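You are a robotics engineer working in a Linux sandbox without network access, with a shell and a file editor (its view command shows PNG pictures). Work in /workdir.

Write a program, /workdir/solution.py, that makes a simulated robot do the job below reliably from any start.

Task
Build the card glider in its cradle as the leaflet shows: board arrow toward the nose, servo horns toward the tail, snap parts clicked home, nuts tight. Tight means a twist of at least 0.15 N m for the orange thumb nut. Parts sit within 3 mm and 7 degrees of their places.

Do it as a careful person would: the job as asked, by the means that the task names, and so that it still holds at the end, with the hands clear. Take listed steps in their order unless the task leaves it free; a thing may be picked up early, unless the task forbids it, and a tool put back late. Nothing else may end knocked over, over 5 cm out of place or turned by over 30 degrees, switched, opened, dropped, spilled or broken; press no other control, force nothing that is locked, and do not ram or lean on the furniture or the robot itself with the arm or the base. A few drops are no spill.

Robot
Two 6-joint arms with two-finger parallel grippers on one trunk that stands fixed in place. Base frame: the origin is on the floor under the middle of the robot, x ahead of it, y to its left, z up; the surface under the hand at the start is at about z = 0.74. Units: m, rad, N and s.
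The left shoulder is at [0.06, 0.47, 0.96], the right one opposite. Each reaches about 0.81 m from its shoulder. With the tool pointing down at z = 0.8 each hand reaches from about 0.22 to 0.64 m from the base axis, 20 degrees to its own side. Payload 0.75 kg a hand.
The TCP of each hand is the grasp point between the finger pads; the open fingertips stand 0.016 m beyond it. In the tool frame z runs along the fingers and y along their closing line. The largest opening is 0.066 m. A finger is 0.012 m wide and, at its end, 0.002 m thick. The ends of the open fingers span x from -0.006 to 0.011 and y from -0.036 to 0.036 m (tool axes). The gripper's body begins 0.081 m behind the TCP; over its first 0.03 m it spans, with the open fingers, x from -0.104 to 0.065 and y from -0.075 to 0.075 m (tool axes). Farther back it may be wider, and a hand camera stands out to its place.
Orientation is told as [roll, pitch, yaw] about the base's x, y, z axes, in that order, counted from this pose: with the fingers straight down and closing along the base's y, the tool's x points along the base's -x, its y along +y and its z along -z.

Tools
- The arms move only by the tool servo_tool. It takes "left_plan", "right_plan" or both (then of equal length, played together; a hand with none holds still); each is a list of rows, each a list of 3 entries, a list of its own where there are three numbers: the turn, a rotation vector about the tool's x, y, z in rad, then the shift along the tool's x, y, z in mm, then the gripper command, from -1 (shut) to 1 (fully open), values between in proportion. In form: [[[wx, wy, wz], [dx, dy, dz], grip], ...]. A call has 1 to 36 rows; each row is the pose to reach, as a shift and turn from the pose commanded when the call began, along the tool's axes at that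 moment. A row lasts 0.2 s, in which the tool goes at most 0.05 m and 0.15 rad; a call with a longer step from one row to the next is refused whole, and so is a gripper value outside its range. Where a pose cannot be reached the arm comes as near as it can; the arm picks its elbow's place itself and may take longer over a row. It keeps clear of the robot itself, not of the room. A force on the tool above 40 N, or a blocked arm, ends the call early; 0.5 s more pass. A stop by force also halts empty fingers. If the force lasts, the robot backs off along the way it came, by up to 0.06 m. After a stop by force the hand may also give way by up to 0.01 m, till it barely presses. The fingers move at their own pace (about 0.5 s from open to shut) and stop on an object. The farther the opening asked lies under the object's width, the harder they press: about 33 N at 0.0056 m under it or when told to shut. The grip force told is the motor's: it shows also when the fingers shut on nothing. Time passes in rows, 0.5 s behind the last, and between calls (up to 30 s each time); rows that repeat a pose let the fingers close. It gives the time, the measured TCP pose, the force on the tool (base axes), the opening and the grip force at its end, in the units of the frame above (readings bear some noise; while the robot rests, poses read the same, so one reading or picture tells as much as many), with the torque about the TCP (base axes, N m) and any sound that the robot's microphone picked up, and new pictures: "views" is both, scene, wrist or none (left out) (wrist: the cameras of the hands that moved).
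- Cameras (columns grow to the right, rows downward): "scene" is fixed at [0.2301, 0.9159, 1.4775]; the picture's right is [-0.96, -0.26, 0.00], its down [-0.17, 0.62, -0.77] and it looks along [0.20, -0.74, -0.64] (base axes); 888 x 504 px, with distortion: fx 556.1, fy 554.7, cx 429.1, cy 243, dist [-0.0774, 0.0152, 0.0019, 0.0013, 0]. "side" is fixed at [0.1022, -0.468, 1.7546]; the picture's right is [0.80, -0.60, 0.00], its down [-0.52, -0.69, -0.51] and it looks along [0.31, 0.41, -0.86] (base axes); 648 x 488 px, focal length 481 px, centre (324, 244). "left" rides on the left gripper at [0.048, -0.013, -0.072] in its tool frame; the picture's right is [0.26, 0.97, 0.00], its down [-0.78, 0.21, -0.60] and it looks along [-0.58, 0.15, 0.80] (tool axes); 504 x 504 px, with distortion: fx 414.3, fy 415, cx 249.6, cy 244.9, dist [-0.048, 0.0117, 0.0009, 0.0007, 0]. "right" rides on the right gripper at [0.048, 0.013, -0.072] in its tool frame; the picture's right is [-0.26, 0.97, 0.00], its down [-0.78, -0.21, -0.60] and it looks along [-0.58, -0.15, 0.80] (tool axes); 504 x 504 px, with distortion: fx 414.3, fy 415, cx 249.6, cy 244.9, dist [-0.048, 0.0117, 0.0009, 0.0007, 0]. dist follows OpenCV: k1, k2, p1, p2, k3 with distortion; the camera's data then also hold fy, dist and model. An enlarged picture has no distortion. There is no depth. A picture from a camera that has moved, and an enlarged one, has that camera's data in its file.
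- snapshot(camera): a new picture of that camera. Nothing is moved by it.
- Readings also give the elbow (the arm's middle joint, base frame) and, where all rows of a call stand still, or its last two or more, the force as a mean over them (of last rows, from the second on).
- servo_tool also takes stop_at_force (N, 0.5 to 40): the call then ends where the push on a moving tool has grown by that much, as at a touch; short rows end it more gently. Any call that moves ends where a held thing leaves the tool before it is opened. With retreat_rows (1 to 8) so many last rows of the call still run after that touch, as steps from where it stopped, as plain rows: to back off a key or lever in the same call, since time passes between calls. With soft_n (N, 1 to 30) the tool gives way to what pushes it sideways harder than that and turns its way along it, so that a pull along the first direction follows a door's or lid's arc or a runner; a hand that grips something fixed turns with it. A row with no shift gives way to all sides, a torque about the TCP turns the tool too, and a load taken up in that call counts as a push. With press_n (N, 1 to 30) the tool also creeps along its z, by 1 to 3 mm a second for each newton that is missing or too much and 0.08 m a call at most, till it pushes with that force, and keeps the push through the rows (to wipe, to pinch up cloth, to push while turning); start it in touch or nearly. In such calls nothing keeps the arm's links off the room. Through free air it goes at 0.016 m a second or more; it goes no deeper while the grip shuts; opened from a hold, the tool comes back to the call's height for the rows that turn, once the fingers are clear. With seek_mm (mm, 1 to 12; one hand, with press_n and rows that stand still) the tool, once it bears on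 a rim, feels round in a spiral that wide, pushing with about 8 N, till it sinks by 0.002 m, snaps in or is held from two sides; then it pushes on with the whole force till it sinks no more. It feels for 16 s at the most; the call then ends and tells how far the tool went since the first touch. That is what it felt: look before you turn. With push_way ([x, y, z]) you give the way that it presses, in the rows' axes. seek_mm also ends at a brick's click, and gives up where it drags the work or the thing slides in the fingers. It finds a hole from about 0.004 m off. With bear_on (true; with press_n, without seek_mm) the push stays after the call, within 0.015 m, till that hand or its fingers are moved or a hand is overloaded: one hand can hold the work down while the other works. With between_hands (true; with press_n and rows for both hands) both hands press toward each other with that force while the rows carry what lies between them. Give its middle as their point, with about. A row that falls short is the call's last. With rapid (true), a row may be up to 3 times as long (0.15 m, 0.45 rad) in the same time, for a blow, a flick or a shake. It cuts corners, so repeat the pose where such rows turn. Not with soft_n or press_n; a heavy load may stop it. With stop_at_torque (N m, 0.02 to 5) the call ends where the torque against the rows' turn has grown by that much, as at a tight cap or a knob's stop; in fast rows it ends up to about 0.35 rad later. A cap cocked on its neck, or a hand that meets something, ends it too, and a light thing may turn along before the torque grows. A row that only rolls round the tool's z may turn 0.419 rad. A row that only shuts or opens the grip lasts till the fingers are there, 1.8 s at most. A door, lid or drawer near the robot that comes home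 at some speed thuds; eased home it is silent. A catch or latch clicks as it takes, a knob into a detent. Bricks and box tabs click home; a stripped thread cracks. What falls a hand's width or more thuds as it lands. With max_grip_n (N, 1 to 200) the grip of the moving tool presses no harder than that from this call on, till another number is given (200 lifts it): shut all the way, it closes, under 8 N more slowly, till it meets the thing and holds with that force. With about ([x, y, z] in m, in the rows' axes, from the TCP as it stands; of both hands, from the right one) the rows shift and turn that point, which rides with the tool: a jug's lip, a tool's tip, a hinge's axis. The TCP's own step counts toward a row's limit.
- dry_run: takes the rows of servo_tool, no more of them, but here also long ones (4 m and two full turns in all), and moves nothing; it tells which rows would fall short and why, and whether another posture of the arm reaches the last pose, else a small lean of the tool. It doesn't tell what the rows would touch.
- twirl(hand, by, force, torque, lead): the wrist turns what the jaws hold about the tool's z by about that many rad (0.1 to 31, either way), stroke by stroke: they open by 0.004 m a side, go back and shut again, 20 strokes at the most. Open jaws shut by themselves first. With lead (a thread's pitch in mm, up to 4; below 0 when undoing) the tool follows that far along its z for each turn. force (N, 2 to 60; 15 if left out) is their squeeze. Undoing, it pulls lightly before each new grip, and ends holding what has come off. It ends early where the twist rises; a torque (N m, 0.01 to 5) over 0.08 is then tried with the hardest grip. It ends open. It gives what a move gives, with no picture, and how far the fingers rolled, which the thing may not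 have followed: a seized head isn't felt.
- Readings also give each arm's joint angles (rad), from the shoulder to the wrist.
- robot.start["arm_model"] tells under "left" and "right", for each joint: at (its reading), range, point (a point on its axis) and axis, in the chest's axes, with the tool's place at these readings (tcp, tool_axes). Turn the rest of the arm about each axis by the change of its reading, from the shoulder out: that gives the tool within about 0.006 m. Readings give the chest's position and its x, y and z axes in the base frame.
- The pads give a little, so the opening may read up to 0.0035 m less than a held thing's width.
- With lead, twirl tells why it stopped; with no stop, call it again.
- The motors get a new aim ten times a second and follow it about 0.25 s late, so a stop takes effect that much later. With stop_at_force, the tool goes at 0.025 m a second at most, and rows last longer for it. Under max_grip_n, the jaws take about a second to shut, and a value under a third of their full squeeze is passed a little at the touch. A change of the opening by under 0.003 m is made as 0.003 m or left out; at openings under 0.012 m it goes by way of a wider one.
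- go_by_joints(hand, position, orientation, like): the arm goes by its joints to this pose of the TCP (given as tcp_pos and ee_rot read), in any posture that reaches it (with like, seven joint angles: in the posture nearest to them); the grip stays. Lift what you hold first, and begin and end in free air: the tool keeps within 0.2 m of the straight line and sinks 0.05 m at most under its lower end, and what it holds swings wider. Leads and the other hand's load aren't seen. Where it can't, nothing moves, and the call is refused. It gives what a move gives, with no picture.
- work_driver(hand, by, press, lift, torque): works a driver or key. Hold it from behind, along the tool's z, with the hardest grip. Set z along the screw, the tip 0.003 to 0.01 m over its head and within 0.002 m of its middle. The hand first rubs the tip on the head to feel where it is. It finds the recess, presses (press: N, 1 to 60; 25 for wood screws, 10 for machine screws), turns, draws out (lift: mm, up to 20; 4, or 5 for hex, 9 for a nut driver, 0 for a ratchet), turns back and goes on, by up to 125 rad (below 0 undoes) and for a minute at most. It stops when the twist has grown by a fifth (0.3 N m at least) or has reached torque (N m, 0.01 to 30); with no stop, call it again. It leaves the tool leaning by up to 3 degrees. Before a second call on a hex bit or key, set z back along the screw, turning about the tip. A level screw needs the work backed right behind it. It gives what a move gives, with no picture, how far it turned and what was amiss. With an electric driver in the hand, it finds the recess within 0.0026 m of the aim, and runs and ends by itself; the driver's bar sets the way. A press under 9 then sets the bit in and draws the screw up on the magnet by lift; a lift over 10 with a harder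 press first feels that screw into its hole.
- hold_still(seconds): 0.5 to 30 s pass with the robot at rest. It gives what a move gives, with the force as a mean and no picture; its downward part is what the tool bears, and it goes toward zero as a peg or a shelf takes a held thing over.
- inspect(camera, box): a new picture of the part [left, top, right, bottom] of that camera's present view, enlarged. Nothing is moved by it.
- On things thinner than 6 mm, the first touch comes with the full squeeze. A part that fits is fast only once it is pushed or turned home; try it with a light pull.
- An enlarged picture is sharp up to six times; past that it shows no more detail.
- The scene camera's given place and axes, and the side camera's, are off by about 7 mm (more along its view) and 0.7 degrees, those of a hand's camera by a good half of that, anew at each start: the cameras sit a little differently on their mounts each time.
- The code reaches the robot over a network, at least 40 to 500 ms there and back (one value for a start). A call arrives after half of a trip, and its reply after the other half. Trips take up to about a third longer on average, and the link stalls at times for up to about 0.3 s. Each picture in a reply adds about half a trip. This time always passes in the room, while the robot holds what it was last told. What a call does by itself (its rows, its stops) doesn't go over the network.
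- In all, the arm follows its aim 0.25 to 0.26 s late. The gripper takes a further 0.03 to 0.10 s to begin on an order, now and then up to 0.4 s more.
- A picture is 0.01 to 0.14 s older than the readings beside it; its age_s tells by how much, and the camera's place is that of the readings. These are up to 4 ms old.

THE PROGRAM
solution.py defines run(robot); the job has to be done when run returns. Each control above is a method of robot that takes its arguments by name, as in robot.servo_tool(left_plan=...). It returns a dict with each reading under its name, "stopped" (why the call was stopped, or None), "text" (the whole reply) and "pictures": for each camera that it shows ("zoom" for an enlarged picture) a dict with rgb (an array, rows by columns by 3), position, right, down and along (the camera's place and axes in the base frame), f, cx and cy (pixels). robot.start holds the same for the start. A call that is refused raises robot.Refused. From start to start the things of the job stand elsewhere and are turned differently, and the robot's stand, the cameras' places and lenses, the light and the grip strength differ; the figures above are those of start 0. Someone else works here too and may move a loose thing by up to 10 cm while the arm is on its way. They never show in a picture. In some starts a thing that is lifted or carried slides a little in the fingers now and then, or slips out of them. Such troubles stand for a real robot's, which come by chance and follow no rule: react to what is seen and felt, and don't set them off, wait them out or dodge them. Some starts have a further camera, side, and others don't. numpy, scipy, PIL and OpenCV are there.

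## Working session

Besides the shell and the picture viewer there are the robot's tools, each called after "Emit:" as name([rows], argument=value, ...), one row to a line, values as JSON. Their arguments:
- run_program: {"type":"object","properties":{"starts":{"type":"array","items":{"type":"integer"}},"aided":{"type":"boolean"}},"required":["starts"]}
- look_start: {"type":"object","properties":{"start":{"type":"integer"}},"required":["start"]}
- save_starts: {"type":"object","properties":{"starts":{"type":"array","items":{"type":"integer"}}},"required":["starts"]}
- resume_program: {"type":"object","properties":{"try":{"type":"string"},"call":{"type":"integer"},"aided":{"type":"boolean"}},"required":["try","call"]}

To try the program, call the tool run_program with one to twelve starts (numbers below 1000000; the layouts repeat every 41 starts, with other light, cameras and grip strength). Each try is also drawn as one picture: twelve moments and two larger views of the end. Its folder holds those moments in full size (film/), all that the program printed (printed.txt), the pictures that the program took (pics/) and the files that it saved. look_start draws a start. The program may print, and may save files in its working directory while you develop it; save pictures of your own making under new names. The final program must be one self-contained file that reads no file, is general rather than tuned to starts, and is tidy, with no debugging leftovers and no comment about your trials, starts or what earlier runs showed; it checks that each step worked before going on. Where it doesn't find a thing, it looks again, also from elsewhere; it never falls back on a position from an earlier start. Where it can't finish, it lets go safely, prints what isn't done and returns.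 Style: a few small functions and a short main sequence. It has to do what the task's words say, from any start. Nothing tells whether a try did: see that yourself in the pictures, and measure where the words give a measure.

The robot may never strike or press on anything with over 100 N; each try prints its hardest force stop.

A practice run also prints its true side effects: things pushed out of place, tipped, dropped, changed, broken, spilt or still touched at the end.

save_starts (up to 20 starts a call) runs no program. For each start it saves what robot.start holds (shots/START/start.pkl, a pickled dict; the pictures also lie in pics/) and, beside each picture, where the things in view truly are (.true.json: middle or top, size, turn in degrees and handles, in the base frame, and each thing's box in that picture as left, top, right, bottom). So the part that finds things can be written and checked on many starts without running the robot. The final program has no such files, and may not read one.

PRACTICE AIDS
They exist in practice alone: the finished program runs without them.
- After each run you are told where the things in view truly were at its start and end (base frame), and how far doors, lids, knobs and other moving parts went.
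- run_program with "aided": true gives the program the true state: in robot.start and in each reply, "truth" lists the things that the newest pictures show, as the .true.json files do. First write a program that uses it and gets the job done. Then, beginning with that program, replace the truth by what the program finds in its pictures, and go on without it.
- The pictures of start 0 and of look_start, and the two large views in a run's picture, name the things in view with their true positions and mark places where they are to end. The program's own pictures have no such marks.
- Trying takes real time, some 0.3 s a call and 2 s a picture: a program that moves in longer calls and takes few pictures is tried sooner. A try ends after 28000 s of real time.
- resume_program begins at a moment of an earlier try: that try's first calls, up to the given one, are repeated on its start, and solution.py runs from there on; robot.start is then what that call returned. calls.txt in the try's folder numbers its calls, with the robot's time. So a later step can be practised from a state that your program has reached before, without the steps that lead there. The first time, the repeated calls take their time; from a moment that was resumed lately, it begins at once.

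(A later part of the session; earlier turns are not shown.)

```bash
cd /workdir && awk '$1>=74 && $1<=125' runs/024_start0/log.txt | cut -c1-170; echo; grep -A40 "lined up" runs/023_start2/log.txt | awk '$1>=210 && $1<=237' | cut -c1-170
```

```text
  74 p025   189s closely boom 0.89 level [0.76 0.89 0.89 0.89] lean [0.92 0.89 0.89 0.89] [-7.71 4.16 0.19 | -0.19 0.02 2.62] up [-0. -0.  1.] truth [-2.35  1.65  0.19 -0
  74 p025   189s again fin 0.73 [0.18 -1.02 0.92 | -0.12 0.19 -0.59]
  74 p025   189s again tailplane 0.76 [-1.48 0.17 -0.64 | 0.12 0.49 0.18]
  74 p025   189s PLAN boom | left w28 o42 c0.0 lean 0 at [389. 545.] | left w28 o42 c0.3 lean 0 at [459. 232.]
  74 p025   189s swing left False 0 room 39.64 wanted 20 out False False
  76 p026   198s again boom 0.75 [-0.53 0.35 -0.79 | 0.31 -0.15 -0.04]
  78 p027   200s again boom 0.79 [0.05 0.04 0.00 | 0.21 0.08 -0.04]
  79 p027   202s    close 14 [-0.80 -0.17 -0.12 | 0.10 0.43 -0.20] [0.1, 0.7, 4.5]
  80 p027   204s    close 0 [-0.81 0.77 -0.82 | -0.33 0.30 0.17] [1.8, 0.7, 4.3]
  81 p027   205s    close 0 [-1.71 0.66 -1.83 | -0.34 0.30 0.16] [-2.2, -1.1, 3.7]
  82 p027   206s    close 0 [-0.93 0.78 -2.37 | -0.21 0.02 0.22] [0.3, -0.5, 3.4]
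  83 p027   208s    close 0 [0.26 1.26 1.31 | -0.03 -0.26 0.17] [2.6, 1.5, -8.8]
  84 p027   209s    close 0 [0.67 0.08 1.72 | -0.03 -0.26 -0.00] [-1.3, 0.0, -5.8]
  85 p027   211s    close 0 [1.10 -0.02 2.00 | -0.03 -0.38 -0.00] [3.5, 1.1, -5.2]
  87 p027   213s shut 26.80 28 [-2.50 0.20 -3.12 | 0.04 -0.43 -0.00]
  89 p028   216s held boom 0.78 328 [-0.29 -0.16 0.15 | 0.13 -0.06 0.15]
  89 p028   216s swing left False 0 room 15.30 wanted 13.30 out False False
  91 p029   221s cradle left 0.73 990 [-0.20 -0.12 0.05 | 0.02 0.00 0.07] prior 1.91
  91 p029   221s base 0.74 660 [0.04 0.14 -0.03 | 0.05 -0.00 -0.04] shifted 0.74 [0.04 0.14 -0.03 | 0.05 -0.00 -0.04]
  91 p029   221s held boom 0.66 328 [0.00 0.07 0.06 | -0.03 0.05 -0.08]
  91 p029   221s OFF [-1.37 -1.74 39.96 | -0.34 -0.10 -0.44]
  93 p030   226s cradle left 0.74 1068 [0.06 -0.17 -0.18 | 0.05 0.04 0.11] prior 1.86
  93 p030   226s base 0.74 704 [-0.05 0.12 0.15 | 0.04 0.04 -0.04] shifted 0.74 [-0.06 0.12 0.18 | 0.04 0.04 -0.04]
  93 p030   226s held boom 0.70 328 [-0.02 -0.03 -0.03 | 0.02 -0.09 0.04]
  93 p030   226s OFF [-4.14 0.22 20.74 | 0.24 0.02 -0.11]
  93 p030   226s CHECKPOINT lined up real 556 cpu 82
  93 p030   226s    lower [0.05 4.12 20.72 | 0.02 -0.24 -0.12] lead -0 [1.3, -1.0, 4.0]
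  94 p030   231s    lower [0.32 3.99 19.41 | -0.04 -0.24 0.23] lead -3 [-1.2, 0.4, 3.6]
  95 p030   232s    lower [-1.29 2.64 17.78 | -0.32 0.17 0.10] lead -6 [-8.3, 6.0, 2.2]
  96 p030   234s    lower [-0.51 2.41 17.47 | -0.38 0.00 0.10] lead -7 [-4.7, 4.5, 2.9]
  97 p030   235s    lower [1.96 0.54 17.08 | -0.91 -0.62 0.23] lead -7 [0.8, -0.6, 2.5]
  98 p030   236s    lower [-0.51 0.80 16.81 | -0.79 -0.04 -0.02] lead -8 [-2.0, 2.1, 2.1]
  99 p030   238s    lower [-0.51 0.70 16.71 | -0.79 -0.04 -0.02] lead -8 [-1.3, 2.2, 1.6]
 100 p030   239s    lower [-0.57 0.17 16.62 | -0.67 -0.11 0.10] lead -9 [-4.3, 2.9, 1.7]
 101 p030   241s    lower [-0.38 -0.59 16.51 | -0.79 -0.10 0.10] lead -8 [-5.8, 5.1, 2.6]
 102 p030   242s    lower [0.36 -1.02 16.19 | -0.85 -0.39 0.11] lead -4 [-1.4, 2.2, 3.9]
 103 p030   244s    lower [0.36 -1.03 15.99 | -0.85 -0.39 0.11] lead -5 [-2.0, 2.2, 3.1]
 104 p030   245s    lower [1.49 -0.14 15.70 | -0.69 -0.62 -0.12] lead -5 [-4.1, 3.0, 2.1]
 105 p030   246s    lower [1.40 -0.09 15.52 | -0.57 -0.62 -0.12] lead -6 [-3.4, 2.6, 1.8]
 106 p030   248s    lower [1.19 -0.09 15.32 | -0.57 -0.63 -0.00] lead -6 [1.5, -1.0, 1.8]
 107 p030   249s    lower [-0.41 -0.18 14.93 | -0.56 -0.23 0.10] lead -7 [-7.9, 6.1, 2.0]
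 108 p030   251s    lower [-0.50 -0.02 14.44 | -0.44 -0.23 0.10] lead -5 [-6.7, 6.1, 3.1]
 109 p030   252s    lower [-0.75 0.31 13.15 | -0.39 -0.11 -0.13] lead -5 [-6.6, 4.5, 3.2]
 110 p030   254s    lower [-0.68 0.47 11.66 | -0.27 -0.06 -0.08] lead -5 [-6.6, 5.6, 1.6]
 111 p030   255s    lower [-0.58 0.30 7.68 | 0.01 -0.24 -0.07] lead -5 [-6.3, 4.6, 3.3]
 112 p030   256s    lower [-0.65 0.53 2.78 | 0.07 -0.13 -0.03] lead -7 [-7.1, 5.7, 2.6]
 113 p030   258s    lower [0.10 -0.43 1.36 | -0.05 -0.24 -0.03] lead -5 [-6.6, 5.5, 5.1]
 114 p030   259s    lower [0.74 -0.69 1.44 | -0.17 -0.35 -0.02] lead -2 [-3.5, 3.2, 7.7]
 114 p030   259s HEIGHT boom 1.44
 115 p030   261s    push 5 [459.52 162.53 770.4 ] [4.0, -1.7, 6.9]
 116 p030   262s    push 10 [459.12 162.92 769.8 ] [1.6, -1.1, 10.0]
 117 p030   264s    push 15 [459.03 163.7  768.92] [5.7, -4.5, 17.4]
 118 p030   266s    push 20 [459.04 163.86 768.84] [1.2, -1.1, 21.5]
 119 p030   267s    push 24 [458.94 163.96 768.64] [10.1, -7.3, 26.3]
 120 p030   269s    push 27 [458.84 164.06 768.54] [-1.7, 1.5, 28.6]
 121 p030   270s    push 30 [459.   164.15 768.13] [3.9, -3.4, 33.1]
 123 p031   272s cradle left 0.48 1051 [0.43 -0.02 2.64 | 0.51 -1.44 -0.07] prior 1.83
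 123 p031   272s   cradle not taken
 123 p031   272s base 0.69 668 [-0.46 0.10 -2.74 | -0.01 -2.07 -0.23] shifted 0.69 [-0.26 0.12 -3.08 | 0.01 -2.13 -0.22]
 123 p031   272s held boom 0.70 305 [-0.09 0.14 0.34 | -0.67 -0.32 -0.02]
 123 p031   272s OFF [-0.04 0.22 4.21 | -0.05 2.57 -0.05]
 125 p032   278s cradle left 0.71 1141 [-0.13 -0.09 -0.08 | -0.07 0.09 -0.03] prior 1.82
 125 p032   278s base 0.74 714 [0.08 0.20 0.16 | 0.16 0.06 -0.06] shifted 0.74 [0.08 0.20 0.17 | 0.16 0.06 -0.06]
 125 p032   278s held boom 0.69 331 [0.03 -0.05 0.02 | 0.16 0.14 0.06]
 125 p032   278s OFF [0.23 -0.47 17.59 | 0.35 -0.18 0.41]

 211 p053   430s cradle left 0.66 678 [0.09 -0.42 -0.11 | -0.15 -0.13 -0.12] prior 1.77
 211 p053   430s held boom 0.68 0.68 341 [-0.03 -0.02 -0.02 | 0.11 0.10 -0.03]
 213 p054   433s CHECKPOINT lined up real 554 cpu 106
 213 p054   433s    lower [-0.96 4.39 17.74 | 0.10 0.63 -0.29] lead 1 [-7.9, 8.0, 3.1]
 214 p054   436s    lower [0.20 3.02 17.37 | -0.26 0.40 0.10] lead 0 [-3.4, 3.2, 1.8]
 215 p054   437s    lower [0.39 1.32 17.17 | -0.72 0.35 0.08] lead 0 [-3.7, 3.2, 2.3]
 216 p054   438s    lower [0.49 1.32 17.07 | -0.72 0.35 0.08] lead -0 [-4.1, 4.4, 3.0]
 217 p054   440s    lower [0.39 1.42 16.87 | -0.72 0.35 0.08] lead 0 [0.4, 0.2, 1.2]
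 218 p054   441s    lower [0.65 -0.51 16.60 | -0.95 0.13 0.07] lead -2 [3.3, -2.5, 2.3]
 219 p054   443s    lower [0.45 0.20 15.40 | -0.95 0.13 0.07] lead -1 [5.5, -5.0, 2.7]
 220 p054   444s    lower [0.45 0.09 15.20 | -0.95 0.13 0.06] lead 1 [1.3, -1.7, 2.5]
 221 p054   446s    lower [0.42 0.08 14.96 | -0.62 -0.27 -0.05] lead 4 [4.1, -3.7, 2.4]
 222 p054   447s    lower [-0.66 0.78 14.33 | -0.45 -0.04 -0.05] lead 6 [-9.8, 11.3, 1.7]
 223 p054   448s    lower [-0.84 0.76 12.00 | -0.28 0.13 -0.04] lead 2 [-9.5, 11.5, 1.9]
 224 p054   450s    lower [0.49 -0.53 11.15 | -0.63 -0.27 -0.06] lead 4 [-1.2, 1.7, 3.3]
 225 p054   451s    lower [0.13 0.14 6.73 | -0.46 -0.15 -0.07] lead 5 [-8.6, 10.3, 2.6]
 226 p054   453s    lower [-0.52 0.65 3.82 | -0.23 -0.03 -0.19] lead 7 [-4.1, 5.7, 2.8]
 227 p054   454s    lower [-0.15 -0.01 1.11 | -0.34 -0.03 -0.20] lead 8 [-6.8, 7.5, 5.4]
 227 p054   454s HEIGHT boom 1.11
 228 p054   455s    push 5 [412.05  60.76 769.77] [-2.5, 1.7, 5.5]
 229 p054   457s    push 10 [412.05  61.06 769.37] [6.2, -6.3, 12.8]
 230 p054   459s    push 15 [412.06  61.51 768.87] [4.9, -6.9, 17.1]
 231 p054   460s    >> servo_tool None heard: snap
 231 p054   460s    push 20 [412.29  61.3  768.39] [9.7, -10.2, 21.7]
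 234 p055   463s cradle left 0.71 458 [0.21 0.18 -0.17 | 0.08 -0.14 0.19] prior 1.77
 234 p055   463s held boom 0.66 0.66 315 [-0.03 0.04 0.01 | -0.23 -0.48 0.15]
 234 p055   463s OFF [-0.23 -0.04 0.24 | -0.18 -0.02 -0.18]
 237 p056   469s cradle left 0.64 1610 [-0.35 -0.13 -0.14 | 0.12 -0.07 0.13] prior 1.76
 237 p056   469s FINAL boom 0.82 0.82 [-0.06 0.04 0.37 | 0.06 0.10 -0.10] [-0.17 -0.06 0.73 | -0.08 0.33 -0.07]
 237 p056   469s CHECKPOINT servo real 613 cpu 108
 237 p056   469s swing left False 0 28.77
```

```bash
cd /workdir && grep -n "def put_in" -A28 tmp/src_run023/09_work.py; grep -n "def lower" -A26 tmp/src_run023/09_work.py; grep -n "JOINS = " -A6 tmp/src_run023/09_work.py; grep -n "'boom'" tmp/src_run023/*
```

```text
209:def put_in(bench, station, base):
210-    """Brings the held part to its seat, puts it in and lets go; gives its pose on its base."""
211-    arm, part, seat = station.arm, station.arm.held, inv(base_pose(bench, base)) @ station.where
212-    (entry, mate, snaps, aside), floor = JOINS[part.kind], NUT_TRAVEL * (part.kind == 'nut')
213-    travel(bench, arm, shift(z=entry + 25) @ station.where @ shift(x=aside) @ inv(arm.in_hand))
214-    for _ in range(3):
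215-        target = sight_seat(bench, arm, base, seat)
216-        arm.follow(arm.line(target @ shift(aside, 0, entry + 6) @ inv(arm.in_hand)), 0.4)
217-        target, arm.snapped = sight_seat(bench, arm, base, seat), False
218-        point = carry(arm.in_hand, (mate, 0, 0))
219-        checkpoint(bench, 'lined up')  #D
220-        height = lower(arm, target @ inv(arm.in_hand), point, entry, floor)
221-        log('HEIGHT', part.kind, height)  #D
222-        if height < entry - 2 and snap_home(arm, point) if snaps else height < max(floor + 3, entry - 8):
223-            arm.relax()
224-            sight_seat(bench, arm, base, seat)  #D
225-            let_go(arm, station.opening)
226-            return seat
227-        sight_seat(bench, arm, base, seat)  #D
228-        arm.follow(arm.line(target @ shift(0, 0, entry + 4) @ inv(arm.in_hand)), 0.3)
229-    raise Trouble(f'the {part.kind} does not go into its seat')
230-
231-
232-def check_seated(bench, arm, part, base, seat):
233-    """Looks whether a part that was let go lies in its seat; if not, it counts as loose again."""
234-    picture = arm.look()
235-    target, others = sight_base(bench, picture, base) @ seat, bench.around(picture)
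236-    part.where = inv(bench.cradle) @ base_pose(bench, base) @ seat
237-    resting = target @ shift(z=NUT_TRAVEL * (part.kind == 'nut'))
174:def lower(arm, goal, point, entry, floor):
175-    """Lowers the held part to `floor` mm above its seat, feeling about where it bears; gives the height reached."""
176-    touches, free = 0, 5.2
177-    for _ in range(50):
178-        off = apart(goal, arm.tool, point)
179-        log('   lower', off, 'lead %.0f' % (1000 * (arm.aim - arm.joints)[1]), DEV['last'][arm.side + '_force'])  #D
180-        if off[2] > entry + 2:
181-            free = np.clip(arm.lift, free, 7.5)
182-        bearing, inside = arm.lift > free + 1.3, off[2] < entry - 2.5
183-        touches += bearing
184-        if off[2] < floor + 1.2 or touches > 12 or (bearing and inside and off[2] < floor + 3):
185-            break
186-        if bearing and touches % 3 == 0:
187-            log('   wiggle')  #D
188-            arm.wiggle(0.001 * touches + 0.002)
189-        elif bearing:
190-            arm.trim(goal, point, -1.5 * (arm.lift > free + 3.3))
191-        elif inside:
192-            arm.trim(goal, point, np.clip(off[2] - floor, 1.5, 4))
193-        else:
194-            steady = norm(off[:2]) < max(0.8, (off[2] - entry - 1) / 2) or off[2] < entry + 1
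195-            arm.trim(goal, point, steady * np.clip((off[2] - entry) / 2, 1.5, 4))
196-    return off[2]
197-
198-
199-def snap_home(arm, point):
200-    """Pushes the part down, harder and harder until it clicks; tells whether it did."""
139:JOINS = {
140-    'board': (7.3, 0, True, 0), 'receiver': (6.5, 0, False, 0), 'battery': (6.5, 0, False, 0),
141-    'boom': (14.3, 69.5, True, -3), 'servo': (19, 0, False, 0), 'tailplane': (22, 0, False, 0), 'fin': (12, 0, True, 0),
142-    'left wing': (22.3, 15, False, 0), 'right wing': (22.3, 15, False, 0), 'nut': (12.3, 0, False, 0),
143-    'hatch': (5, 0, True, 0), 'nose': (14.3, -14, True, 3)}
144-NUT_TRAVEL = 7.0
145-
tmp/src_run023/03_kit.py:35:    'boom': Shape(white=[
tmp/src_run023/06_bench.py:6:    'fin': (1, 'orange', (97.4, -97.4, 0)), 'nut': (2, 'orange', (0,)), 'boom': (1, 'white', (0, 90, -90)),
tmp/src_run023/08_plan.py:13:    'boom': [((66, 0, 13), 'y', 28, 5, True), *[((x, 0, 13), 'y', 28, 5, False) for x in (20, -35)],
tmp/src_run023/09_work.py:131:    ('boom', 'fuselage', (-170.5, 0, 29)), ('servo', 'fuselage', (-45, 57, 32.2)), ('servo', 'fuselage', (-45, -57, 32.2)),
tmp/src_run023/09_work.py:132:    ('servo', 'boom', (33.5, 0, 3)), ('servo', 'boom', (-10.5, 0, 3)),
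tmp/src_run023/09_work.py:133:    ('tailplane', 'boom', (-59.5, 0, 22)), ('fin', 'boom', (-59.5, 0, 32)),
tmp/src_run023/09_work.py:141:    'boom': (14.3, 69.5, True, -3), 'servo': (19, 0, False, 0), 'tailplane': (22, 0, False, 0), 'fin': (12, 0, True, 0),
tmp/src_run023/09_work.py:157:    boom = next(part for part in bench.fitted if part.kind == 'boom')
tmp/src_run023/09_work.py:160:    log('boom', fit.score, fit.count, gap(cradle @ boom.where, fit.where))  #D
tmp/src_run023/09_work.py:161:    show(picture, [(boom.shape, fit.where)], others, 'boom')  #D
```

```bash
cd /workdir && for r in runs/02[0-3]_start* runs/024_start{0,11}; do echo "== $r"; grep -E "HEIGHT|push|snap|OFF" $r/log.txt | awk '/HEIGHT/{on=($5=="boom"); if(on) printf "\n%s H%s:",$1,$6} on&&/push/{printf " %s(%s,%s)",$5,$8,$NF} on&&/snap/{printf " SNAP"} on&&/OFF/{print $0; on=0}' | sed 's/ [0-9]* p[0-9]* *[0-9]*s OFF/ OFF/' | cut -c1-260 | grep -v '^$'; done
```

```text
== runs/020_start2
== runs/021_start2
== runs/022_start1
== runs/023_start0
299 H1.71: 5(770.36],8.5]) 10(770.16],12.8]) SNAP 15(768.65],15.9]) OFF [-0.44 -0.57 0.89 | -0.35 0.35 0.28]
== runs/023_start1
232 H1.41: 5(769.56],7.7]) 10(769.15],10.8]) SNAP 15(767.64],15.5]) OFF [-0.08 0.33 0.04 | -0.05 -0.10 -0.02]
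== runs/023_start2
227 H1.11: 5(769.77],5.5]) 10(769.37],12.8]) 15(768.87],17.1]) SNAP 20(768.39],21.7]) OFF [-0.23 -0.04 0.24 | -0.18 -0.02 -0.18]
== runs/023_start3
297 H1.67: 5(769.63],7.3]) 10(769.32],13.7]) SNAP 15(768.35],16.3]) OFF [-0.28 0.52 0.55 | -0.17 0.16 -0.13]
== runs/023_start4
== runs/023_start5
276 H1.12: 5(769.94],6.3]) 10(769.63],11.6]) 15(769.13],15.4]) 20(768.84],20.6]) 24(768.45],27.6]) 27(768.35],30.3]) 30(768.26],34.0]) OFF [-0.22 -0.49 1.25 | 0.31 -0.05 0.07]
307 H1.33: 5(770.2,5.4]) 10(769.8,11.2]) 15(769.3,15.5]) SNAP 20(768.83],21.6]) OFF [-0.28 -0.35 0.39 | -0.20 0.07 -0.09]
== runs/024_start0
114 H1.44: 5(770.4,6.9]) 10(769.8,10.0]) 15(768.92],17.4]) 20(768.84],21.5]) 24(768.64],26.3]) 27(768.54],28.6]) 30(768.13],33.1]) OFF [-0.04 0.22 4.21 | -0.05 2.57 -0.05]
146 H1.11: 5(770.35],5.6]) 10(769.96],10.8]) 15(768.79],16.4]) 20(768.59],22.3]) 24(768.49],27.8]) 27(768.39],27.5]) 30(768.29],31.7]) OFF [-0.37 0.53 1.94 | 0.03 0.45 -0.18]
175 H1.36: 5(770.33],6.7]) 10(770.14],10.8]) 15(768.96],18.1]) 20(768.86],22.7]) 24(768.74],26.6]) 27(768.54],28.9]) 30(768.44],34.3]) OFF [-0.40 0.22 2.16 | -0.19 0.75 -0.00]
226 H1.85: 5(770.4,6.6]) 10(769.99],11.5]) 15(768.98],15.4]) 20(768.77],23.0]) 24(768.57],29.1]) 27(768.47],31.1]) 30(768.47],33.3]) OFF [-0.21 0.53 1.67 | 0.69 0.07 0.05]
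254 H1.07: 5(770.56],4.6]) 10(769.85],11.2]) 15(769.24],14.3]) 20(769.04],21.2]) 24(768.94],25.8]) 27(768.84],25.5]) 30(768.64],31.6]) OFF [-0.43 -0.05 2.88 | 0.57 1.43 0.18]
291 H2.39: 5(769.11],7.7]) 10(769.02],12.3]) 15(768.91],17.2]) 20(768.82],22.1]) 24(768.82],26.5]) 27(768.72],28.0]) 30(768.52],33.3]) OFF [-0.02 0.38 2.14 | 0.65 0.27 0.06]
350 H1.46: 5(769.98],7.3]) 10(769.,12.2]) 15(768.68],17.0]) 20(768.52],22.2]) 24(767.86],26.6]) 27(767.66],27.5]) 30(767.26],29.8]) OFF [-0.70 0.33 4.03 | 1.06 2.69 -0.05]
381 H1.46: 5(769.88],5.9]) 10(769.49],10.4]) 15(769.08],13.2]) 20(768.73],21.1]) 24(768.29],25.2]) SNAP 27(767.87],29.4]) OFF [2.95 1.19 46.41 | 1.03 -0.67 -0.29]
== runs/024_start11
100 H1.16: 5(770.09],8.7]) 10(769.39],12.0]) 15(768.59],16.9]) 20(768.39],22.7]) 24(768.3,26.9]) 27(768.2,32.6]) 30(767.51],31.7]) OFF [-0.34 0.26 1.45 | -0.36 0.30 -0.08]
126 H1.00: 5(769.99],7.2]) 10(769.59],11.4]) 15(769.09],16.8]) 20(768.89],22.7]) 24(768.7,27.5]) 27(768.7,30.6]) 30(768.32],34.2]) OFF [-0.51 -0.28 2.79 | -0.31 1.30 -0.07]
156 H1.06: 5(770.17],7.1]) 10(769.88],11.5]) 15(769.17],17.0]) 20(768.88],22.6]) 24(768.79],27.5]) 27(768.68],30.3]) 30(768.29],34.7]) OFF [-0.07 0.33 4.09 | -0.14 2.48 -0.12]
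204 H1.51: 5(769.86],7.7]) 10(769.05],13.6]) 15(768.73],16.9]) 20(768.62],23.9]) 24(768.52],27.3]) 27(768.21],31.3]) 30(767.69],33.5]) OFF [0.31 0.67 3.92 | -0.07 2.58 -0.04]
231 H1.24: 5(769.72],8.3]) 10(769.,11.6]) 15(768.9,18.3]) 20(768.68],23.9]) 24(768.48],28.0]) 27(768.37],29.7]) 30(768.06],33.8]) OFF [0.60 0.70 3.40 | 0.41 2.36 0.06]
257 H1.66: 5(769.68],7.6]) 10(769.07],12.7]) 15(768.87],17.8]) 20(768.76],23.0]) 24(768.65],26.1]) 27(768.45],31.9]) 30(768.34],33.2]) OFF [0.64 0.87 1.04 | 0.92 0.40 -0.06]
309 H1.71: 5(770.77],6.0]) 10(770.02],12.6]) 15(769.46],15.6]) 20(769.35],24.0]) 24(769.25],26.9]) 27(769.07],30.8]) 30(768.84],30.9]) OFF [-0.26 0.55 2.51 | 1.63 1.12 -0.08]
339 H0.96: 5(770.31],6.6]) 10(769.24],11.2]) 15(769.11],16.8]) 20(769.,23.7]) 24(768.87],26.1]) 27(768.72],31.5]) 30(768.59],33.9]) OFF [-0.30 0.42 2.36 | 1.66 0.97 -0.01]
366 H1.19: 5(770.39],6.8]) 10(769.24],13.3]) 15(769.09],18.2]) 20(768.96],23.1]) 24(768.93],28.4]) 27(768.67],31.2]) 30(768.55],33.6]) OFF [-0.22 0.48 2.72 | 1.59 1.44 -0.01]
412 H1.31: 5(769.75],4.6]) 10(769.01],10.7]) 15(768.88],15.3]) 20(768.65],19.8]) 24(768.38],25.4]) 27(767.96],28.5]) 30(766.71],29.1]) OFF [-0.46 1.15 2.15 | 2.66 0.66 -0.17]
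442 H1.46: 5(769.9,6.1]) 10(769.25],10.3]) 15(769.06],15.7]) 20(768.74],21.5]) SNAP 24(768.47],24.0]) OFF [-2.65 -0.51 48.33 | -4.26 -0.12 -0.18]
```

```bash
cd /workdir && awk '$1>=119 && $1<=204' runs/024_start12/log.txt | grep -v "swing\|stray\|blob" | cut -c1-200
```

```text
 119 p036   301s cradle left 0.00 0 [-0.00 0.00 0.00 | 0.00 0.00 0.00] prior 1.87
 119 p036   301s   cradle not taken
 119 p036   301s closely boom 0.81 level [0.78 0.81 0.81 0.81] lean [0.78 0.81 0.81 0.81] [0.69 1.70 -0.90 | -1.01 1.40 179.43] up [ 0.   -1.    0.04] truth [30.51 -9.65  0.92 -0.98 -2.02]
 119 p036   301s again board 0.00 [461.58 -373.77 -738.79 | -0.32 -0.57 124.76]
 119 p036   301s PLAN boom | left w22 o43 c6.5 lean 34 at [650. 106.] | left w22 o36 c7.5 lean 54 at [361. 539.] | left w28 o42 c0.2 lean 15 at [368. 536.] | left w28 o42 c0.5 lean 15 at [468. 123.]
 122 p037   320s again boom 0.71 [1.04 -1.91 0.20 | -1.53 0.01 -0.41]
 124 p038   323s again boom 0.79 [2.13 -4.69 -0.99 | 0.07 -0.01 0.47]
 125 p038   324s    close 14 [-0.17 0.16 0.45 | 0.22 0.03 -0.03] [-20.7, 9.5, 3.4]
 126 p038   326s    close 0 [1.21 0.83 0.65 | 0.12 0.15 0.09] [-21.8, 10.1, 3.9]
 127 p038   327s    close 0 [1.09 0.51 0.64 | 0.12 0.15 -0.02] [-18.6, 7.9, 4.6]
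 128 p038   329s    close 0 [0.44 -0.42 0.53 | 0.12 0.20 -0.16] [-2.3, 0.9, 2.5]
 129 p038   330s shut 0.00 22 [0.70 -0.51 -0.13 | -0.24 -0.12 0.09]
 131 p038   334s TROUBLE the fingers missed the boom
 131 p038   334s CHECKPOINT trouble real 764 cpu 118
 135 p039   342s cradle left 0.00 0 [-0.00 0.00 0.00 | 0.00 0.00 0.00] prior 1.86
 135 p039   342s   cradle not taken
 135 p039   342s closely boom 0.83 level [0.82 0.82 0.83 0.83] lean [0.82 0.82 0.83 0.83] [-5.10 6.76 41.41 | -179.63 0.17 -6.18] up [ 0.    1.   -0.01] truth [  8.14 -11.31   0.04  -1.04   0.82]
 135 p039   342s again board 0.00 [461.58 -373.77 -738.79 | -0.32 -0.57 124.76]
 135 p039   342s PLAN boom | left w22 o50 c9.9 lean 33 at [690. 109.] | left w22 o36 c7.5 lean 54 at [362. 536.] | left w28 o42 c0.2 lean 15 at [366. 542.] | left w28 o42 c0.5 lean 15 at [468. 123.]
 138 p040   357s again boom 0.77 [-0.08 0.73 -0.32 | -0.44 0.15 -0.06]
 140 p041   360s again boom 0.74 [0.29 -0.40 -0.40 | -0.31 -0.04 -0.00]
 141 p041   362s    close 14 [-0.44 1.30 1.23 | -0.10 -0.24 0.26] [-20.8, 9.7, 3.6]
 142 p041   364s    close 14 [0.24 0.96 2.04 | -0.11 -0.24 0.25] [-20.0, 10.4, 3.8]
 143 p041   365s    close 0 [0.33 0.69 1.80 | -0.15 -0.23 0.20] [-21.9, 10.5, 4.3]
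 144 p041   367s    close 0 [0.49 0.35 1.05 | -0.09 -0.08 0.14] [-21.5, 11.4, 4.3]
 145 p041   368s shut 22.10 22 [0.37 -0.78 -0.79 | 0.11 0.09 -0.13]
 147 p042   371s held boom 0.60 247 [-0.66 0.21 -1.48 | 2.15 -0.79 -3.95]
 147 p042   371s held boom 0.78 220 [-1.30 -0.47 -2.99 | 12.97 -0.80 2.23]
 150 p042   382s    down [-0.60 -0.12 6.91 | -0.30 0.04 -0.08] [-7.2, 1.8, 5.6]
 151 p042   383s    down [0.44 -0.13 3.50 | -0.20 0.04 -0.11] [-7.9, 1.8, 5.3]
 152 p042   384s    down [0.46 -0.03 1.17 | -0.02 -0.08 0.00] [-8.5, 1.5, 8.9]
 155 p042   389s CHECKPOINT set down real 864 cpu 132
 157 p043   392s closely boom 0.87 level [0.78 0.72 0.73 0.73] lean [0.87 0.72 0.72 0.72] [-2.48 10.57 27.47 | 176.57 2.47 -2.02] up [-0.02  0.06 -1.  ] truth [ 17.07  -6.03 -16.49  -0.44 176.35]
 157 p043   392s PLAN boom | left w22 o50 c17.8 lean 61 at [363. 532.] | left w22 o36 c7.0 lean 47 at [585. 496.] | left w28 o42 c0.2 lean 15 at [588. 504.] | left w28 o42 c0.5 lean 15 at [468. 123.]
 159 p044   408s again boom 0.27 [-0.45 16.71 -3.13 | 0.29 0.58 -0.19]
 159 p044   408s TROUBLE the boom is not where it was
 159 p044   408s CHECKPOINT trouble real 904 cpu 144
 164 p046   420s closely boom 0.85 level [0.69 0.7  0.7  0.8 ] lean [0.69 0.69 0.7  0.85] [-0.62 0.68 27.77 | 174.42 -0.12 -0.64] up [-0.02  0.1  -0.99] truth [ 17.17  -5.75 -14.56  -0.44 174.1 ]
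 164 p046   420s PLAN boom | left w22 o50 c10.0 lean 60 at [363. 532.] | left w22 o36 c7.0 lean 47 at [585. 496.] | left w28 o42 c0.2 lean 15 at [588. 504.] | left w28 o42 c0.5 lean 15 at [468. 123.]
 166 p047   436s again boom 0.54 [8.41 13.31 0.63 | -1.48 0.49 -0.52]
 168 p048   438s again boom 0.47 [-0.93 -1.00 1.50 | 1.42 0.05 -0.00]
 169 p048   441s    close 14 [-0.88 -0.01 0.15 | 0.12 -0.08 -0.23] [3.4, 0.1, 3.3]
 170 p048   442s    close 0 [0.61 0.30 0.29 | 0.00 0.00 0.07] [11.3, 2.8, -9.8]
 171 p048   443s shut 0.00 22 [0.19 0.12 -0.71 | 0.02 -0.05 -0.03]
 173 p048   447s TROUBLE the fingers missed the boom
 173 p048   447s CHECKPOINT trouble real 983 cpu 161
 176 p049   453s closely boom 0.86 level [0.7  0.76 0.76 0.83] lean [0.7  0.76 0.76 0.86] [-5.76 -21.54 16.84 | 7.53 -0.05 -5.26] up [-0.02 -0.03 -1.  ] truth [ 15.25  -6.92 -20.94  -0.61 178.01]
 176 p049   453s PLAN boom | left w28 o42 c1.6 lean 44 at [358. 526.] | left w28 o42 c1.7 lean 45 at [405. 331.] | left w28 o42 c1.7 lean 45 at [405. 331.] | left w28 o42 c3.3 lean 45 at [468. 123.]
 178 p050   485s again boom 0.57 [4.58 -2.56 0.66 | -0.49 -1.37 0.40]
 180 p051   488s again boom 0.50 [3.05 -1.89 -0.08 | -0.09 0.15 0.09]
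 181 p051   490s    close 14 [-0.11 0.03 0.35 | -0.02 -0.04 0.12] [2.4, -1.7, 3.6]
 182 p051   492s    close 0 [-0.23 -0.70 -0.22 | -0.01 -0.03 0.05] [4.1, -0.5, 4.0]
 183 p051   493s shut 26.70 28 [-0.19 -0.72 0.13 | 0.04 -0.04 -0.04]
 185 p052   496s held boom 0.31 338 [-1.94 0.27 -1.07 | -1.76 0.08 1.80]
 185 p052   496s held boom 0.65 297 [10.24 0.04 -14.22 | -1.97 -1.59 1.68]
 185 p052   496s held boom 0.83 270 [16.73 0.14 -7.94 | -0.83 -1.99 2.84]
 188 p052   504s    down [-0.51 1.71 5.28 | 0.13 0.32 0.23] [-5.6, 4.8, 5.5]
 189 p052   506s    down [0.89 0.65 2.79 | -0.30 -0.11 0.09] [-3.3, 3.6, 4.9]
 190 p052   507s    down [0.51 0.02 0.07 | -0.44 -0.10 0.02] [-2.2, 1.0, 4.6]
 191 p052   509s    down [1.02 -0.06 -0.13 | -0.39 -0.25 0.01] [-3.3, 1.4, 9.2]
 194 p052   513s CHECKPOINT set down real 1120 cpu 201
 197 p053   522s closely boom 0.89 level [0.35 0.79 0.83 0.89] lean [0.33 0.8  0.83 0.89] [-0.82 -1.68 20.56 | -179.60 0.31 -0.06] up [-1.  0. -0.] truth [ 12.3   -6.28   1.3  101.34   0.04]
 197 p053   522s again tailplane 0.77 [4.44 0.95 -0.22 | 0.08 0.28 -0.77]
 197 p053   522s again servo 0.60 [-1.19 5.08 0.45 | -0.61 0.41 0.28]
 197 p053   522s PLAN boom | left w28 o42 c1.7 lean 45 at [417. 348.] | left w28 o42 c4.3 lean 45 at [468. 123.]
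 200 p054   538s again boom 0.65 [-0.24 -1.43 -1.07 | 0.45 0.11 0.06]
 202 p055   541s again boom 0.00 [340.23 235.94 1871.38 | -0.00 0.00 -0.00]
 202 p055   541s TROUBLE the boom is not where it was
 202 p055   541s CHECKPOINT trouble real 1167 cpu 211
 202 p055   541s Traceback (most recent call last):
```

```bash
cd /workdir && ls runs/024_start12/ov | sed -n '/p03[6-9]\|p04\|p05[0-5]/p' | tr '\n' ' '; cat dev/m; d=runs/024_start12/ov; dev/m 3 640 $d/p036_boom.jpg $d/p038_boom.jpg $d/p042_held.jpg $d/p043_boom.jpg $d/p046_boom.jpg $d/p053_boom.jpg
```

```text
p036_board.jpg p036_boom.jpg p036_cradle.jpg p037_boom.jpg p038_boom.jpg p039_board.jpg p039_boom.jpg p039_cradle.jpg p040_boom.jpg p041_boom.jpg p042_held.jpg p043_boom.jpg p044_boom.jpg p045_parts.jpg p045_strays.jpg p046_boom.jpg p047_boom.jpg p048_boom.jpg p049_boom.jpg p050_boom.jpg p051_boom.jpg p052_held.jpg p053_boom.jpg p053_servo.jpg p053_tailplane.jpg p054_boom.jpg p055_boom.jpg #!/bin/bash
# usage: m cols size files... -> tmp/a.png
exec /workdir/dev/py - "$@" <<'P'
import sys
from PIL import Image, ImageDraw
cols,size,fs=int(sys.argv[1]),int(sys.argv[2]),sys.argv[3:]
o=Image.new('RGB',(cols*size,(len(fs)+cols-1)//cols*size))
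for i,f in enumerate(fs):
    im=Image.open(f).convert('RGB'); k=size/max(im.size); im=im.resize((int(im.width*k),int(im.height*k)),Image.LANCZOS)
    ImageDraw.Draw(im).text((3,3),f.replace('runs/','').replace('/ov','')[-45:],fill=(255,255,0)); o.paste(im,(i%cols*size,i//cols*size))
o.save('/workdir/tmp/a.png')
P
```

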